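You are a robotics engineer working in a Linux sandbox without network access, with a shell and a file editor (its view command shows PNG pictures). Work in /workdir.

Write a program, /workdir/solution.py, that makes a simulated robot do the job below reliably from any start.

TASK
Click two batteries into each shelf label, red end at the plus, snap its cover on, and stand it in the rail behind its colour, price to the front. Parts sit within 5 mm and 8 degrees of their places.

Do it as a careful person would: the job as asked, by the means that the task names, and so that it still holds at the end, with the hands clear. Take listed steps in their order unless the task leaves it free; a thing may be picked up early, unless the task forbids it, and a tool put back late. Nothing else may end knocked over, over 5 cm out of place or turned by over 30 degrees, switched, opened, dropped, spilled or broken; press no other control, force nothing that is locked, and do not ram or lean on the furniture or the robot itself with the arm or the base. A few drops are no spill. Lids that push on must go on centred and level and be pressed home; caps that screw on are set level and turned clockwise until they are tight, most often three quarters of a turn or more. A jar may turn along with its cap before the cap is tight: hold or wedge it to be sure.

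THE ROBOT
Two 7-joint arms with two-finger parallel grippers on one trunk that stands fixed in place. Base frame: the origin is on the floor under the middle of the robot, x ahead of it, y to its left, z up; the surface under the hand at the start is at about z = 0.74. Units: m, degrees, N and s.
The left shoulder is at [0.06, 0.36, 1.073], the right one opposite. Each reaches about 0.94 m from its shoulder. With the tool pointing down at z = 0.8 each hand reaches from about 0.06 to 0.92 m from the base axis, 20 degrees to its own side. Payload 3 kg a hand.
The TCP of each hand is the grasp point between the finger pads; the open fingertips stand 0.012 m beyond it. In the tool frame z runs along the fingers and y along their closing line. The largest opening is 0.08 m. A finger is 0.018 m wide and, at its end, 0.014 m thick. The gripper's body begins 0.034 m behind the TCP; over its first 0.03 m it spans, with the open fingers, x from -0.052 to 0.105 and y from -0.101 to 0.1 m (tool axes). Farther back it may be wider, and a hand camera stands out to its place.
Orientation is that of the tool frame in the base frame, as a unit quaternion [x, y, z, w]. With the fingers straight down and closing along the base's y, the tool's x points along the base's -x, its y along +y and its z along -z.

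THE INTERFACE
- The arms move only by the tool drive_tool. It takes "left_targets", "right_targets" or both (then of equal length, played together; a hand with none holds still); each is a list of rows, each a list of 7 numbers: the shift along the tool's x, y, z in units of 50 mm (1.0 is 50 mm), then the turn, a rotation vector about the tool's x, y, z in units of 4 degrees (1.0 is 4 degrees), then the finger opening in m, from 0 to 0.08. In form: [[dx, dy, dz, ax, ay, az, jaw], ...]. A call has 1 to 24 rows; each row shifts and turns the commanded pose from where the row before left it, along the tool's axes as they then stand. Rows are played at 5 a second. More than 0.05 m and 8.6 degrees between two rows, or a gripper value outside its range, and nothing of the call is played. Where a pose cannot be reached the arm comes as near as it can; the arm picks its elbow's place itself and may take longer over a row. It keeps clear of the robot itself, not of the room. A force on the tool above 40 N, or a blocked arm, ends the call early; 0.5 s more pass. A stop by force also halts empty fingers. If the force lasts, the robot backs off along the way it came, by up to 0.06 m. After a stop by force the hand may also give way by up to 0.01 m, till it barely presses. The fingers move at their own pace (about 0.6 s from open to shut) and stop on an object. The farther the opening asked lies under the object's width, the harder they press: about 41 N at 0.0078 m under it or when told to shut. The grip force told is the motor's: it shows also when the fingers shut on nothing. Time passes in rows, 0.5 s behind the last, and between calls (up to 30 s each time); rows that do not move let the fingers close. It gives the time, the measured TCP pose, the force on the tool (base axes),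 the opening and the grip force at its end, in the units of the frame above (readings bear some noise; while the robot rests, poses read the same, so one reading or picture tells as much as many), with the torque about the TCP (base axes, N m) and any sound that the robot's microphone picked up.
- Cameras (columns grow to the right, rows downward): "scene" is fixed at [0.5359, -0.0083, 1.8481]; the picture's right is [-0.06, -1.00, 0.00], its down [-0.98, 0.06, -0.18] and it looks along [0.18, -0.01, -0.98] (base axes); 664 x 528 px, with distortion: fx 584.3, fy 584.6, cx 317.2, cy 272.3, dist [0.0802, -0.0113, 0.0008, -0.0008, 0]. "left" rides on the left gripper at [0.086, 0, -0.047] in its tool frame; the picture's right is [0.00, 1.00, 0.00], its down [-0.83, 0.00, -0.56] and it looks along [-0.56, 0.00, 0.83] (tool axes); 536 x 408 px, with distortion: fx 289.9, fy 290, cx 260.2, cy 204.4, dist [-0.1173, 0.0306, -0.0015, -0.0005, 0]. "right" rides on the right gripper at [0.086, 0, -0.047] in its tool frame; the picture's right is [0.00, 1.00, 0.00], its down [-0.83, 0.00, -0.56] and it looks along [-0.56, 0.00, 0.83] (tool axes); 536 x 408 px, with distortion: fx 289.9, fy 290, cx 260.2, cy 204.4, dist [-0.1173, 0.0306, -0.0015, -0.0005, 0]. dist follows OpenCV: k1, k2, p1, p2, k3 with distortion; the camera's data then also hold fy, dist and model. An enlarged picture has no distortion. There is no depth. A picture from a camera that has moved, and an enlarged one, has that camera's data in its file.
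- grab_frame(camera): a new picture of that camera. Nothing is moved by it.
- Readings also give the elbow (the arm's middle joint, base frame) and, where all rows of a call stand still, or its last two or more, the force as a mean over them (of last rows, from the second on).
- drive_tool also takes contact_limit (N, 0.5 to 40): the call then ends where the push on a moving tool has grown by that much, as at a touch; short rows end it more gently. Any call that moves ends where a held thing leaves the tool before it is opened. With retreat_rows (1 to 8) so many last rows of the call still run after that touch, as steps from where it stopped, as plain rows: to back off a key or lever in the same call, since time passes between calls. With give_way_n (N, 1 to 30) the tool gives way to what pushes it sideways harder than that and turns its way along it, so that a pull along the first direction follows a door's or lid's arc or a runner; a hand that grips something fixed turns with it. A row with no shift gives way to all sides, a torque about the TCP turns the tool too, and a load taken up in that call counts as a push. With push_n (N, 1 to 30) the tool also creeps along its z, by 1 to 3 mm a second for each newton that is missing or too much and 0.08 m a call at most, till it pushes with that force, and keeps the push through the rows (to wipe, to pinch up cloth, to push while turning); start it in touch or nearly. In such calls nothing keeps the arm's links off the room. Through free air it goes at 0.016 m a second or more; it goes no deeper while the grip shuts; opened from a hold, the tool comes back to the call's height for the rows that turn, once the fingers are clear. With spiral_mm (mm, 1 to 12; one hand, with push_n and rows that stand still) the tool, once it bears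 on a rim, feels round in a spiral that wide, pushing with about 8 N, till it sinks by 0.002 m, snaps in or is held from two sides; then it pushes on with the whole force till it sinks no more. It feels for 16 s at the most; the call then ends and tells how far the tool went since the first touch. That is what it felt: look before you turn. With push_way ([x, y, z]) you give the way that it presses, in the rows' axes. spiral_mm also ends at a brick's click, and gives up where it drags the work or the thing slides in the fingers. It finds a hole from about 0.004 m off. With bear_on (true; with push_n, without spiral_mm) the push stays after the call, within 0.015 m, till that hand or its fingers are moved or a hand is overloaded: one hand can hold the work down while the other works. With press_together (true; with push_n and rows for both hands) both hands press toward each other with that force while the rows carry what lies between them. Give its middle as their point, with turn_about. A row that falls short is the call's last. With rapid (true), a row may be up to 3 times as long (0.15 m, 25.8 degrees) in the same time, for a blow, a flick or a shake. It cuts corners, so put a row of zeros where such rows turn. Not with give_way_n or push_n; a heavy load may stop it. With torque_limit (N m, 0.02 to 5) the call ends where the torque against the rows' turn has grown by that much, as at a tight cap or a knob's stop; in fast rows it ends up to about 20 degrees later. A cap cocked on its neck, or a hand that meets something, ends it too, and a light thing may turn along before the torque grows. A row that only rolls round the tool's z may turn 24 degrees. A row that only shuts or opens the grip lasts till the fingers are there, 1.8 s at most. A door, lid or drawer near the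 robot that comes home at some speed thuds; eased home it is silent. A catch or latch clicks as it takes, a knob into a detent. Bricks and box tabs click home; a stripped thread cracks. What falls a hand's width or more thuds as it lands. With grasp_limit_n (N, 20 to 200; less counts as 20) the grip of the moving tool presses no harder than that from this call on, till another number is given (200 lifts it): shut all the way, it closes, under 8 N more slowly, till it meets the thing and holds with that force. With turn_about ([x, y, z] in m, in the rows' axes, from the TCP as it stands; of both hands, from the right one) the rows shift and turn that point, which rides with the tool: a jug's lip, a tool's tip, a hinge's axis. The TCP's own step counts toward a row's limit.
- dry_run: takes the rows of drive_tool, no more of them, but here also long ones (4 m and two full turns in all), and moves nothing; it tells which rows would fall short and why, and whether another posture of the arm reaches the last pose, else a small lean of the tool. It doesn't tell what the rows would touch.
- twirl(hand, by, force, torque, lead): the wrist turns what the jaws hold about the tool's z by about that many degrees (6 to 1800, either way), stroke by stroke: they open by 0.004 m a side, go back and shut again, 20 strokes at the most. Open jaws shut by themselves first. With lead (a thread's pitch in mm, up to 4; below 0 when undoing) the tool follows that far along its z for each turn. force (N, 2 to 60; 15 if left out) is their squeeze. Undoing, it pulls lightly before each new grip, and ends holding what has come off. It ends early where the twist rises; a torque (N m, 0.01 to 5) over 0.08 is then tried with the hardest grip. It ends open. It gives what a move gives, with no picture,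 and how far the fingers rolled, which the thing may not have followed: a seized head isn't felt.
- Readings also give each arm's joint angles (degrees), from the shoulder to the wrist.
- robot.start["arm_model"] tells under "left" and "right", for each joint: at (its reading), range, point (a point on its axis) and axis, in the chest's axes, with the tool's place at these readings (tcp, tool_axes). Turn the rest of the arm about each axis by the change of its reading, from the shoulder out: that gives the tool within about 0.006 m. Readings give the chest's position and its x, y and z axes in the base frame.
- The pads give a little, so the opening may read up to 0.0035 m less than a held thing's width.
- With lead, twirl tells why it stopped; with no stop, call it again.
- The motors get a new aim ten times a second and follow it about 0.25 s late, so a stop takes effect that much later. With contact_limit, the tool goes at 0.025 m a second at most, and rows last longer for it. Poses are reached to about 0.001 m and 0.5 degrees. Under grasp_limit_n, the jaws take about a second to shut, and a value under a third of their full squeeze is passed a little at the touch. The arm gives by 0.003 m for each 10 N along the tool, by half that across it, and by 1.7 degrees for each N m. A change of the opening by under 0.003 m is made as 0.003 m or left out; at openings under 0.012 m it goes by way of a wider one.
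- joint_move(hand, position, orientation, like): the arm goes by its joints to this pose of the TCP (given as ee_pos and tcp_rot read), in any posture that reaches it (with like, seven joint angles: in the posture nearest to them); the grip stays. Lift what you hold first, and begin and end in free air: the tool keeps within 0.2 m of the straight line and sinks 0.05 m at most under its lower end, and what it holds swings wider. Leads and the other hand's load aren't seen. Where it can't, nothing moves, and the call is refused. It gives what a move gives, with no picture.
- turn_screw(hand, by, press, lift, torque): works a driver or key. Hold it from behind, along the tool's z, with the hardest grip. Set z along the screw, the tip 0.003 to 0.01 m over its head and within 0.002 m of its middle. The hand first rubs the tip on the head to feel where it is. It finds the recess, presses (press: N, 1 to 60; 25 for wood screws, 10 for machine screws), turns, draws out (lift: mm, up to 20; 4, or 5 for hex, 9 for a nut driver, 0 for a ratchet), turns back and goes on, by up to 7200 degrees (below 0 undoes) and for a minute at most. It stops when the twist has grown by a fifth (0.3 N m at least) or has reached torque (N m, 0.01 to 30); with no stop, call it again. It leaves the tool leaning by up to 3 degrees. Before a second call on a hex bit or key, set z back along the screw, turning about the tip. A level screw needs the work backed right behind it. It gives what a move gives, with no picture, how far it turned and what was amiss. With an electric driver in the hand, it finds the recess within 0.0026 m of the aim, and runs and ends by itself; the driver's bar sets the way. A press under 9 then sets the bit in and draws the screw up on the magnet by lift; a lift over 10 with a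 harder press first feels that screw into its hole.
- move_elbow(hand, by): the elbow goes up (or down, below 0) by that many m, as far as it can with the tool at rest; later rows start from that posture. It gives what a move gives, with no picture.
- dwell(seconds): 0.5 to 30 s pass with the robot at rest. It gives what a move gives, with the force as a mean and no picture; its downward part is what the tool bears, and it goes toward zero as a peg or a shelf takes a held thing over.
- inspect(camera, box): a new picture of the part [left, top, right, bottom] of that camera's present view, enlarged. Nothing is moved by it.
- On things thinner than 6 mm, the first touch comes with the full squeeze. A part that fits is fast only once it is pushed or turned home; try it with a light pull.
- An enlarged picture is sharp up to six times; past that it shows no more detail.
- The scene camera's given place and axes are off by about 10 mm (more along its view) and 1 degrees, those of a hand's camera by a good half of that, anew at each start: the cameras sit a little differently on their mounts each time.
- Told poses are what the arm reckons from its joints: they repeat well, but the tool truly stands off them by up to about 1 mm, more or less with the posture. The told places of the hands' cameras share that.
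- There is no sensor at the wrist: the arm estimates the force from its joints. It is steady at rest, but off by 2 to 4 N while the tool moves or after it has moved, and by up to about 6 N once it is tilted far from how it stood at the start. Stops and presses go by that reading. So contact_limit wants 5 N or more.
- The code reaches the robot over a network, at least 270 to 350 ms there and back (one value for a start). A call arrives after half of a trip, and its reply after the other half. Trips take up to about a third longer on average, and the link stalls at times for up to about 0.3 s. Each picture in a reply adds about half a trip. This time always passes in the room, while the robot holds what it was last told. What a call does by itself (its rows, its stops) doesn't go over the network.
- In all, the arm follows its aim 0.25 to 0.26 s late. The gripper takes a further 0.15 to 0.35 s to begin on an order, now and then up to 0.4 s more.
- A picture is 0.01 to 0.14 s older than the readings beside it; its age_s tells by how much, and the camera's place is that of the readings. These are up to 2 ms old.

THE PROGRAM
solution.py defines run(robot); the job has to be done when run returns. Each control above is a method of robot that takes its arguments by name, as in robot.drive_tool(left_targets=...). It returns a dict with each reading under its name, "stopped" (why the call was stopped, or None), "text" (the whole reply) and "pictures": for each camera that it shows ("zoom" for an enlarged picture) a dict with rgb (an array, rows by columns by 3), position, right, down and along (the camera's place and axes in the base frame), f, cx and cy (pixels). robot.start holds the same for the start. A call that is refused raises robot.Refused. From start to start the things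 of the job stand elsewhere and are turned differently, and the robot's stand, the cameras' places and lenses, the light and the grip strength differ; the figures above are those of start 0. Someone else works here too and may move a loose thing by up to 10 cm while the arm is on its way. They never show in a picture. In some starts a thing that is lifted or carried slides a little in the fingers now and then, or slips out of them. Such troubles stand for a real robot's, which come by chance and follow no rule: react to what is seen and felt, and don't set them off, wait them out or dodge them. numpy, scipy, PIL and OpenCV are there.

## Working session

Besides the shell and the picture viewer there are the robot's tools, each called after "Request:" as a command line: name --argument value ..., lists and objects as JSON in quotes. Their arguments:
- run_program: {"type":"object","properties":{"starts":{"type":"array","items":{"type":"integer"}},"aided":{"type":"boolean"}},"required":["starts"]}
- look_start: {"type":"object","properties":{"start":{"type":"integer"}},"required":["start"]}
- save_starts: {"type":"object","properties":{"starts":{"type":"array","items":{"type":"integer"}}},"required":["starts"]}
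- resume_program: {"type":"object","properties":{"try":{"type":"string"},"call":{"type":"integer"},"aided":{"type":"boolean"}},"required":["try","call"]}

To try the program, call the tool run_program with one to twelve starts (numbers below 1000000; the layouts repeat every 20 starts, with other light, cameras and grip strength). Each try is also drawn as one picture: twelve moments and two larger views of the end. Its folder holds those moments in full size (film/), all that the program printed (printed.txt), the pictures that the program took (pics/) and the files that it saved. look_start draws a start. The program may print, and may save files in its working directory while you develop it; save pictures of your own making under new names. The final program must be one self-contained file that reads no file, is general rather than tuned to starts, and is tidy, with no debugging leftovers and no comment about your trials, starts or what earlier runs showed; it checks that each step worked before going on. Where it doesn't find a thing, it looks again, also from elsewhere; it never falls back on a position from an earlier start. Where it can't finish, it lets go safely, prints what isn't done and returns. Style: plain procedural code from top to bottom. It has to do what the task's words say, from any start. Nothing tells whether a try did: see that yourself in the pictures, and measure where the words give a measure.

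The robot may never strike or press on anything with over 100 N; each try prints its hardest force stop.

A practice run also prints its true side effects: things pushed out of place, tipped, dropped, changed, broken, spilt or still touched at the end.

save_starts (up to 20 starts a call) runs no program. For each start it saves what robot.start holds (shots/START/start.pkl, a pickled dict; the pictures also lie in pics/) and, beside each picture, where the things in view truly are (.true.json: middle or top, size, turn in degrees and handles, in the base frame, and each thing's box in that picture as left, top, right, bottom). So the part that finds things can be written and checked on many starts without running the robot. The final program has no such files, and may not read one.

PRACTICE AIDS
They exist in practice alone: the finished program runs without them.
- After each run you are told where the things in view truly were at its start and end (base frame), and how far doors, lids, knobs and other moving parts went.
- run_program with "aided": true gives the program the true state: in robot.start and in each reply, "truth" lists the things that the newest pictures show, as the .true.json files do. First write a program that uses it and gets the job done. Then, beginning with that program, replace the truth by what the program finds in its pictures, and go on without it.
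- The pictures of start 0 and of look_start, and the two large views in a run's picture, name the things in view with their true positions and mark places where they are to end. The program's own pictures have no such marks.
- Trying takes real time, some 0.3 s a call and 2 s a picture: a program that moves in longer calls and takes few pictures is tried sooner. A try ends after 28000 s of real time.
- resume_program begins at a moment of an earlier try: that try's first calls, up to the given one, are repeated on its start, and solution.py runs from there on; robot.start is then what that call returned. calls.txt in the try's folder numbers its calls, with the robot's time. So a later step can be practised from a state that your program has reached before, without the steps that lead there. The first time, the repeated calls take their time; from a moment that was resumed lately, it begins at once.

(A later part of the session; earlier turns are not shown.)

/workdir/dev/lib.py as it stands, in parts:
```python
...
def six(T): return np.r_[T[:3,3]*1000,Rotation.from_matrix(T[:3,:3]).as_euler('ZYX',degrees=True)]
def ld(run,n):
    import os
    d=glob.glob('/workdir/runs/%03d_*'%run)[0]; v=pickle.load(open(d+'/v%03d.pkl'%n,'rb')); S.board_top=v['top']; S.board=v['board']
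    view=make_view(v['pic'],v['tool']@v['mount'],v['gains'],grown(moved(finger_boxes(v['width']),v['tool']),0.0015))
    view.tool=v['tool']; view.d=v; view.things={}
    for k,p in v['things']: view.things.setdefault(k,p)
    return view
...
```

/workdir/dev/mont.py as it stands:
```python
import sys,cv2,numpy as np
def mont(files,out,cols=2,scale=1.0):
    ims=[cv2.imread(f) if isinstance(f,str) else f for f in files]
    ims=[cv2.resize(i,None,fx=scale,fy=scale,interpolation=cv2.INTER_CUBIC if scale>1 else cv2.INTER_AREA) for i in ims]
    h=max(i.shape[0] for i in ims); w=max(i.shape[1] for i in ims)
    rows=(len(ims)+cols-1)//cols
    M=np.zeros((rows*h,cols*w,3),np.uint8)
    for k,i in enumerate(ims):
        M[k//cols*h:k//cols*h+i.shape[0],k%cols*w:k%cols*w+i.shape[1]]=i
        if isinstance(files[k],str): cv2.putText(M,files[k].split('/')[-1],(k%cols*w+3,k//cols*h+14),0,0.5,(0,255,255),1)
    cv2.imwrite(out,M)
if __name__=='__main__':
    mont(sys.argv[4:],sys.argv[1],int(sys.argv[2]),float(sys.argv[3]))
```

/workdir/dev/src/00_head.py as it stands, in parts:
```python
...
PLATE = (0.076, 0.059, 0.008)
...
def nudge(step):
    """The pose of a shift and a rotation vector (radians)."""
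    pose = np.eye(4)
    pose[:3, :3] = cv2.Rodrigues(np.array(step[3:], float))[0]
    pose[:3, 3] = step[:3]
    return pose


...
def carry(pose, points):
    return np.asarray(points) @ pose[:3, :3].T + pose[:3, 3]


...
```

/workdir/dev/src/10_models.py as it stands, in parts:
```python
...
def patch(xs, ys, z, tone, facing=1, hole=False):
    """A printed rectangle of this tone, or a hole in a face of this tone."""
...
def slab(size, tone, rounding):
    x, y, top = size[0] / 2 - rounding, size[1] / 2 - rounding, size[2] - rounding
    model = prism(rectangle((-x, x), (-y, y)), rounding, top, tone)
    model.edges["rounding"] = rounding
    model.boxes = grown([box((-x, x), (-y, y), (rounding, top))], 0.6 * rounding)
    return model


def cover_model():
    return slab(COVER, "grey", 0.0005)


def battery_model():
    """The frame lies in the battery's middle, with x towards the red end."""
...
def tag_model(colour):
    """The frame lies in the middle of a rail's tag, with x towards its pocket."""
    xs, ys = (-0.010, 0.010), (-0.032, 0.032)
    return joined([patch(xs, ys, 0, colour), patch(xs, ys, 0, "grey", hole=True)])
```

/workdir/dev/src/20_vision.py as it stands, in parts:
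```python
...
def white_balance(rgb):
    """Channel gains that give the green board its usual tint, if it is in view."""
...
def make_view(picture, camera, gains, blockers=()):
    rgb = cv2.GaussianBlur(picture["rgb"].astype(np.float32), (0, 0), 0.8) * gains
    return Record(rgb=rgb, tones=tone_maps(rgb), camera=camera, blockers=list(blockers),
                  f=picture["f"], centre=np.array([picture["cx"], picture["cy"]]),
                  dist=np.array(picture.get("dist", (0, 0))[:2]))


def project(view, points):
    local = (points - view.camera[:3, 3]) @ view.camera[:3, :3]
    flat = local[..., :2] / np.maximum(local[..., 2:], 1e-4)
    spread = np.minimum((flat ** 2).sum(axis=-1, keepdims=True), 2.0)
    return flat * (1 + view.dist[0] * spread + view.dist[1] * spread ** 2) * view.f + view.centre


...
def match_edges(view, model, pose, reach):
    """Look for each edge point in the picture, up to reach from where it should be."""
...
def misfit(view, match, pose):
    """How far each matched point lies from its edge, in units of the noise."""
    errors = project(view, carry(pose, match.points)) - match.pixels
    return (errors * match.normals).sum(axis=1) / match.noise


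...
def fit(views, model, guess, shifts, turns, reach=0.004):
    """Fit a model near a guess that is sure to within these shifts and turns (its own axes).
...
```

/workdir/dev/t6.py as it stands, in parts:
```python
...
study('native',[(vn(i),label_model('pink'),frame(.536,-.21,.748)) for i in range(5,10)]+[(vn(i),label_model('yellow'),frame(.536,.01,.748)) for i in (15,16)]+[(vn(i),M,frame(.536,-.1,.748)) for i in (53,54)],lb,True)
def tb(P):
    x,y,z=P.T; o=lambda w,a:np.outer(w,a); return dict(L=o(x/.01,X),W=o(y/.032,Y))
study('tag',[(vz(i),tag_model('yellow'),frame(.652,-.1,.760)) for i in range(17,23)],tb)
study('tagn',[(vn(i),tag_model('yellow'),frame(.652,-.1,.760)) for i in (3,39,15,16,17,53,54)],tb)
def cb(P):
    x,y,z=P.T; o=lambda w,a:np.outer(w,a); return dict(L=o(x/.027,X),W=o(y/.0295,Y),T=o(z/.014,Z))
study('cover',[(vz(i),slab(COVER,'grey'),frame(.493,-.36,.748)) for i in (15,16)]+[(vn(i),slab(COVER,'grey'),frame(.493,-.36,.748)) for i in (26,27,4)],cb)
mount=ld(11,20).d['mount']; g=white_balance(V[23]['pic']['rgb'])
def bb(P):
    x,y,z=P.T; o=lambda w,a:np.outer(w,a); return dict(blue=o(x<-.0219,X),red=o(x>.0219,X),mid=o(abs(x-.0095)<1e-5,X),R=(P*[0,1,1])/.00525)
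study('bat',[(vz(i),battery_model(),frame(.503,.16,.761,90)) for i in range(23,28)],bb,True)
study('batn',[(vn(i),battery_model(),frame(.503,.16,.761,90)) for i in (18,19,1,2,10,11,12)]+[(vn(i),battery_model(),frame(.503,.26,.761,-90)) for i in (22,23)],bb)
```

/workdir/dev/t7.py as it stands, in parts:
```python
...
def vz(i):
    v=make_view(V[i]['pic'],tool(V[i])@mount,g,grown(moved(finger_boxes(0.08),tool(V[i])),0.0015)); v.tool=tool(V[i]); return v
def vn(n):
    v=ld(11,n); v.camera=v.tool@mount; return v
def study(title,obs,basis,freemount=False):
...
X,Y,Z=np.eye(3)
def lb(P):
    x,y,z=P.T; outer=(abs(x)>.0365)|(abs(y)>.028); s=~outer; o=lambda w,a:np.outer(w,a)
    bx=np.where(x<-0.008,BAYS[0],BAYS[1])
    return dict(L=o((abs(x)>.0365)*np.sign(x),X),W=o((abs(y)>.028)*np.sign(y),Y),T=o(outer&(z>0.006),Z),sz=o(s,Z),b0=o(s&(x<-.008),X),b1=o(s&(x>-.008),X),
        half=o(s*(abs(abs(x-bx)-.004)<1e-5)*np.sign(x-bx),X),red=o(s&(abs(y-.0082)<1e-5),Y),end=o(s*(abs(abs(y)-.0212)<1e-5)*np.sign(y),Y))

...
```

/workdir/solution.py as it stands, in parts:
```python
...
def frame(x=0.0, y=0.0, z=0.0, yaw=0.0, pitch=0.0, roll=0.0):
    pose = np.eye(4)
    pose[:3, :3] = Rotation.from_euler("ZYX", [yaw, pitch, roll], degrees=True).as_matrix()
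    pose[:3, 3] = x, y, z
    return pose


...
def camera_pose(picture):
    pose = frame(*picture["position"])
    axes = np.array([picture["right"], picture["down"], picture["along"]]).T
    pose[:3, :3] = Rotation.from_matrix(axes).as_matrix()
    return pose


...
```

```bash
cd /workdir/dev; cat > t9.py <<'E'
exec(open('lib.py').read())
for hand in ('right','left'):
  m0=None
  for n in range(1,50):
    v=pickle.load(open('/workdir/runs/011_start13/v%03d.pkl'%n,'rb'))
    if v['hand']!=hand: continue
    m=inv(v['tool'])@camera_pose(v['pic'])
    if m0 is None: m0=v['mount']
    print(hand[0],n,six(m@inv(m0)),v['pic']['age_s'],end=' | ' if n%2 else '\n')
  print()
V=pickle.load(open('/workdir/runs/004_start13/views.pkl','rb'))
def tool(v):
    T=frame(*v['pos']); T[:3,:3]=Rotation.from_quat(v['rot']).as_matrix(); return T
for i in range(11): print(six(inv(tool(V[i]))@camera_pose(V[i]['pic'])))
E
python3 t9.py; sed -n '/^def run/,$p' ../runs/004_start13/solution.py | head -30
```

```text
r 3 [ 0.59  0.01 -0.22  0.   -0.02 -0.01] 0.026 | r 4 [ 0.34  0.13  0.06 -0.05  0.04 -0.03] 0.033
r 5 [ 0.75 -0.    0.25 -0.14  0.06 -0.03] 0.049 | r 6 [ 1.09 -0.83 -0.18  0.02 -0.05  0.05] 0.034
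r 7 [ 0.68 -0.75 -0.13 -0.1  -0.01 -0.01] 0.031 | r 8 [ 0.27  0.24 -0.11 -0.11 -0.02 -0.03] 0.027
r 9 [ 0.8   0.89 -0.16 -0.08  0.02 -0.  ] 0.035 | r 15 [ 0.05  0.08  0.19  0.01 -0.05 -0.03] 0.049 | r 16 [ 0.48 -0.09 -0.15  0.02 -0.03  0.03] 0.027
r 17 [ 1.23 -1.13 -0.22  0.01  0.    0.03] 0.045 | r 26 [ 0.41  0.03 -0.01 -0.06  0.01 -0.03] 0.028
r 27 [ 0.12  0.26  0.02 -0.09  0.03  0.09] 0.039 | r 28 [ 1.34 -1.1  -0.28  0.01  0.06 -0.  ] 0.021
r 29 [ 1.71 -0.98  0.15 -0.03  0.07  0.03] 0.037 | r 34 [ 0.28 -0.    0.38  0.03  0.03 -0.01] 0.029
r 35 [-0.03  0.58 -0.19 -0.03 -0.01  0.1 ] 0.022 | r 38 [ 1.49 -1.05 -0.24 -0.09  0.04  0.04] 0.049
r 39 [-0.46  0.9  -0.09 -0.16  0.    0.05] 0.031 | r 42 [ 0.3   0.7  -0.43 -0.08  0.05 -0.08] 0.038
r 43 [ 0.04  0.59 -0.23 -0.1  -0.09  0.04] 0.045 | r 46 [ 1.45 -0.93 -0.05 -0.02  0.09 -0.09] 0.039
r 47 [ 0.47  0.04  0.67 -0.15 -0.22  0.19] 0.036 | r 48 [ 0.34  0.32  0.43 -0.09 -0.04 -0.04] 0.034

l 1 [ 0.38  0.37  0.26 -0.   -0.03  0.04] 0.044 | l 2 [ 0.2   0.3   0.1  -0.01 -0.    0.14] 0.022
l 10 [-0.22  0.51  0.39 -0.02 -0.06 -0.01] 0.035
l 11 [0.12 0.1  0.03 0.09 0.1  0.07] 0.033 | l 12 [-0.09  0.18 -0.05  0.02  0.11  0.03] 0.027
l 13 [-0.42  0.64  0.29  0.02  0.06 -0.12] 0.05 | l 14 [ 0.28  1.03  0.1  -0.06  0.07 -0.02] 0.044
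l 18 [ 0.21  1.08  0.18  0.08  0.04 -0.1 ] 0.052
l 19 [-0.39  0.85 -0.11  0.09  0.05 -0.03] 0.023 | l 20 [0.2  0.27 0.27 0.03 0.13 0.04] 0.024
l 21 [ 0.09  0.03 -0.07  0.07 -0.02 -0.02] 0.032 | l 22 [ 0.02  0.93 -0.15 -0.07 -0.02 -0.1 ] 0.051
l 23 [-0.09  1.1  -0.06  0.05 -0.03 -0.06] 0.032 | l 24 [ 0.73  0.65  0.37  0.07  0.07 -0.  ] 0.043
l 25 [ 1.1   0.9   0.43  0.02 -0.01  0.03] 0.04 | l 30 [-0.13  0.95  0.23  0.04  0.07  0.02] 0.036
l 31 [-0.06  1.47 -0.01  0.03  0.01 -0.09] 0.03 | l 32 [-0.09 -0.15  0.17  0.17  0.05 -0.01] 0.033
l 33 [0.07 0.11 0.19 0.05 0.01 0.09] 0.044 | l 36 [-0.08  1.03 -0.19 -0.02 -0.1  -0.07] 0.05
l 37 [ 0.16  1.02 -0.03  0.09  0.04 -0.08] 0.048 | l 40 [-0.04  0.8  -0.27 -0.01 -0.01  0.07] 0.048
l 41 [-0.21  0.9   0.14  0.11 -0.06  0.07] 0.045 | l 44 [ 0.44  1.54 -0.24  0.15  0.08 -0.07] 0.032
l 45 [-0.1   0.57  0.14  0.09 -0.02 -0.05] 0.036 | l 49 [-0.02  0.75 -0.31  0.11 -0.03  0.08] 0.031 | 
[ 84.9   -0.13 -47.2   90.05  -0.03 -34.27]
[ 84.62   0.04 -47.78  89.97   0.02 -34.27]
[ 85.19   0.89 -46.96  90.     0.02 -34.3 ]
[ 84.66  -0.67 -47.48  90.    -0.02 -34.24]
[ 86.1   -1.21 -47.23  89.89  -0.08 -34.27]
[ 86.03  -0.86 -47.18  90.03   0.02 -34.16]
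[ 86.35  -0.36 -47.04  90.11   0.05 -34.18]
[ 87.01   0.04 -47.07  89.96  -0.01 -34.17]
[ 86.72   0.09 -47.85  90.06  -0.03 -34.16]
[ 85.54   1.27 -47.31  90.09  -0.01 -34.22]
[ 85.54   1.27 -47.31  90.09  -0.01 -34.22]
def run(robot):
    note(robot.start)
    log = []
    def look(name, hand, tgt, yaw, dist, pitch=0, half=(110,84), jaw=0.08):
        R = down(yaw, pitch)
        cam = np.array([0.086,0,-0.047]); al = np.array([-0.56,0,0.83])
        p = np.array(tgt) - R @ (cam + al*dist)
        move(robot, hand, p, R, jaw)
        r0 = note(robot.dwell(seconds=0.5))
        r = robot.inspect(camera=hand, box=[260-half[0],204-half[1],260+half[0],204+half[1]])
        log.append(dict(name=name, hand=hand, pic=r['pictures']['zoom'], pos=r0[hand+'_ee_pos'], rot=r0[hand+'_tcp_rot'], q=r0[hand+'_joint angles']))
        pickle.dump(log, open('views.pkl','wb'))
    L = [0.536,-0.1,0.757]
    for yaw, d, pit in [(0,0.16,0),(0,0.16,34),(-70,0.16,0),(45,0.16,15),(90,0.16,0),(90,0.17,-33),(135,0.16,0),(180,0.16,0),(180,0.17,-33),(0,0.24,0),(0,0.17,-33)]:
        look('label', 'right', L, yaw, d, pit)
    C = [0.493,-0.36,0.757]
    for yaw, d, pit in [(0,0.17,0),(0,0.18,-33),(45,0.18,-25),(90,0.18,-33),(135,0.17,0),(0,0.17,34)]:
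        look('cover', 'right', C, yaw, d, pit)
    RL = [0.678,-0.1,0.768]
    for yaw, d, pit in [(0,0.17,0),(0,0.17,25),(0,0.19,-25),(60,0.17,0),(90,0.17,0), (90,0.19,-25)]:
        look('rail', 'right', RL, yaw, d, pit)
    move(robot, 'right', [0.5,-0.35,0.95], down(0), 0.08)
    B = [0.503,0.16,0.758]
    for yaw, d, pit in [(0,0.15,0),(0,0.15,34),(-90,0.15,0),(-90,0.17,-33),(-45,0.15,0)]:
        look('batt', 'left', B, yaw, d, pit, half=(60,46))
    for jaw in (0.0, 0.012, 0.059):
        move(robot, 'left', [0.5,0.2,0.9], down(0), jaw)
        r0 = note(robot.dwell(seconds=1.0))
        r = robot.inspect(camera='left', box=[130,230,390,408])
        log.append(dict(name='fing', hand='left', pic=r['pictures']['zoom'], pos=r0['left_ee_pos'], rot=r0['left_tcp_rot'], w=r0['left_gripper_width']))
```

```bash
cd /workdir/dev; python3 - <<'E'
s=open('t6.py').read(); a=s.index("def lb(P)")
s=s[:a]+'''
def tb(P):
    x,y,z=P.T; o=lambda w,a:np.outer(w,a); return dict(L=o(x/.01,X),W=o(y/.032,Y))
study('tag',[(vz(i),tag_model('yellow'),frame(.652,-.1,.760)) for i in range(17,23)],tb)
study('tagp',[(vz(i),tag_model('pink'),frame(.652,-.005,.760)) for i in range(17,23)],tb)
def cb(P):
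    x,y,z=P.T; o=lambda w,a:np.outer(w,a); return dict(L=o(x/.027,X),W=o(y/.0295,Y),T=o(z/.014,Z))
study('cover',[(vz(i),cover_model(),frame(.493,-.36,.748)) for i in (15,16)]+[(vn(i),cover_model(),frame(.493,-.36,.748)) for i in (26,27,4)],cb)
mount=ld(11,20).d['mount']; g=white_balance(V[23]['pic']['rgb'])
def bb(P):
    x,y,z=P.T; o=lambda w,a:np.outer(w,a); return dict(len=o(np.sign(x)*(abs(x)>.0219),X),mid=o(abs(x-.0095)<1e-5,X),R=(P*[0,1,1])/.00525)
study('bat',[(vz(i),battery_model(),frame(.503,.16,.761,90)) for i in range(23,28)],bb,True)
# display
import json
for k,guess in (('185',None),('192',None),('181',None)):
    pic=json.load(open('/workdir/runs/008_start13/pics/%s_zoom.json'%k)); pic['rgb']=cv2.imread('/workdir/runs/008_start13/pics/%s_zoom.png'%k)[:,:,::-1]
    v=make_view(pic,camera_pose(pic)@nudge([-.0025,0,0,0,0,0]),np.ones(3,np.float32))
    P=frame(.520,.005,.876,90,55)@frame(z=-.0075) if k!='192' else frame(.683,-.099,.825,0,90)@frame(z=-.0075)
    M=slab(PLATE,'yellow',0.0015); p,q=fit([v],M,P,(.01,.01,.01),(3,3,3),0.008)
    D=patch((-0.0335, 0.021), (-0.0255, 0.0255), 0, 'yellow', facing=-1, hole=True); m=match_edges(v,D,p,0.002)
    e=misfit(v,m,p)*m.noise; r=np.linalg.norm((project(v,carry(p,m.points+[.001,0,0]))-project(v,carry(p,m.points)))*m.normals,axis=1); r2=np.linalg.norm((project(v,carry(p,m.points+[0,.001,0]))-project(v,carry(p,m.points)))*m.normals,axis=1)
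    x,y,z=m.points.T
    print(k,round(q,2),'outward mm',[round(float(np.median((e/rr)[w&m.found])),2) for w,rr in ((x<-.0334,r),(x>.0209,r),(y<-.0254,r2),(y>.0254,r2))])
'''
open('t7.py','w').write(s)
E
python3 t7.py
```

```text
tag 6 mount [ 83.1   -2.7  -50.7   89.8    0.39 -34.47] shift [-0.06  0.25  0.59] {'L': 0.02, 'W': 0.02} rms 0.55
tagp 3 mount [ 83.1   -2.7  -50.7   89.8    0.39 -34.47] shift [-0.69 -0.92  0.96] {'L': 0.05, 'W': -0.02} rms 0.58
cover 5 mount [ 83.1   -2.7  -50.7   89.8    0.39 -34.47] shift [-0.01  0.06 -0.02] {'L': -0.21, 'W': -0.35, 'T': 0.31} rms 0.69
bat 5 mount [ 82.19   3.98 -48.4   89.62   0.37 -34.81] shift [-0.49 -0.14  0.63] {'len': -0.02, 'mid': -0.06, 'R': -0.06} rms 0.38
185 0.99 outward mm [-0.55, 0.08, -0.97, -0.89]
192 0.96 outward mm [-0.42, 0.12, -0.78, -0.88]
181 1.0 outward mm [-1.01, 0.46, -0.89, -0.78]
```

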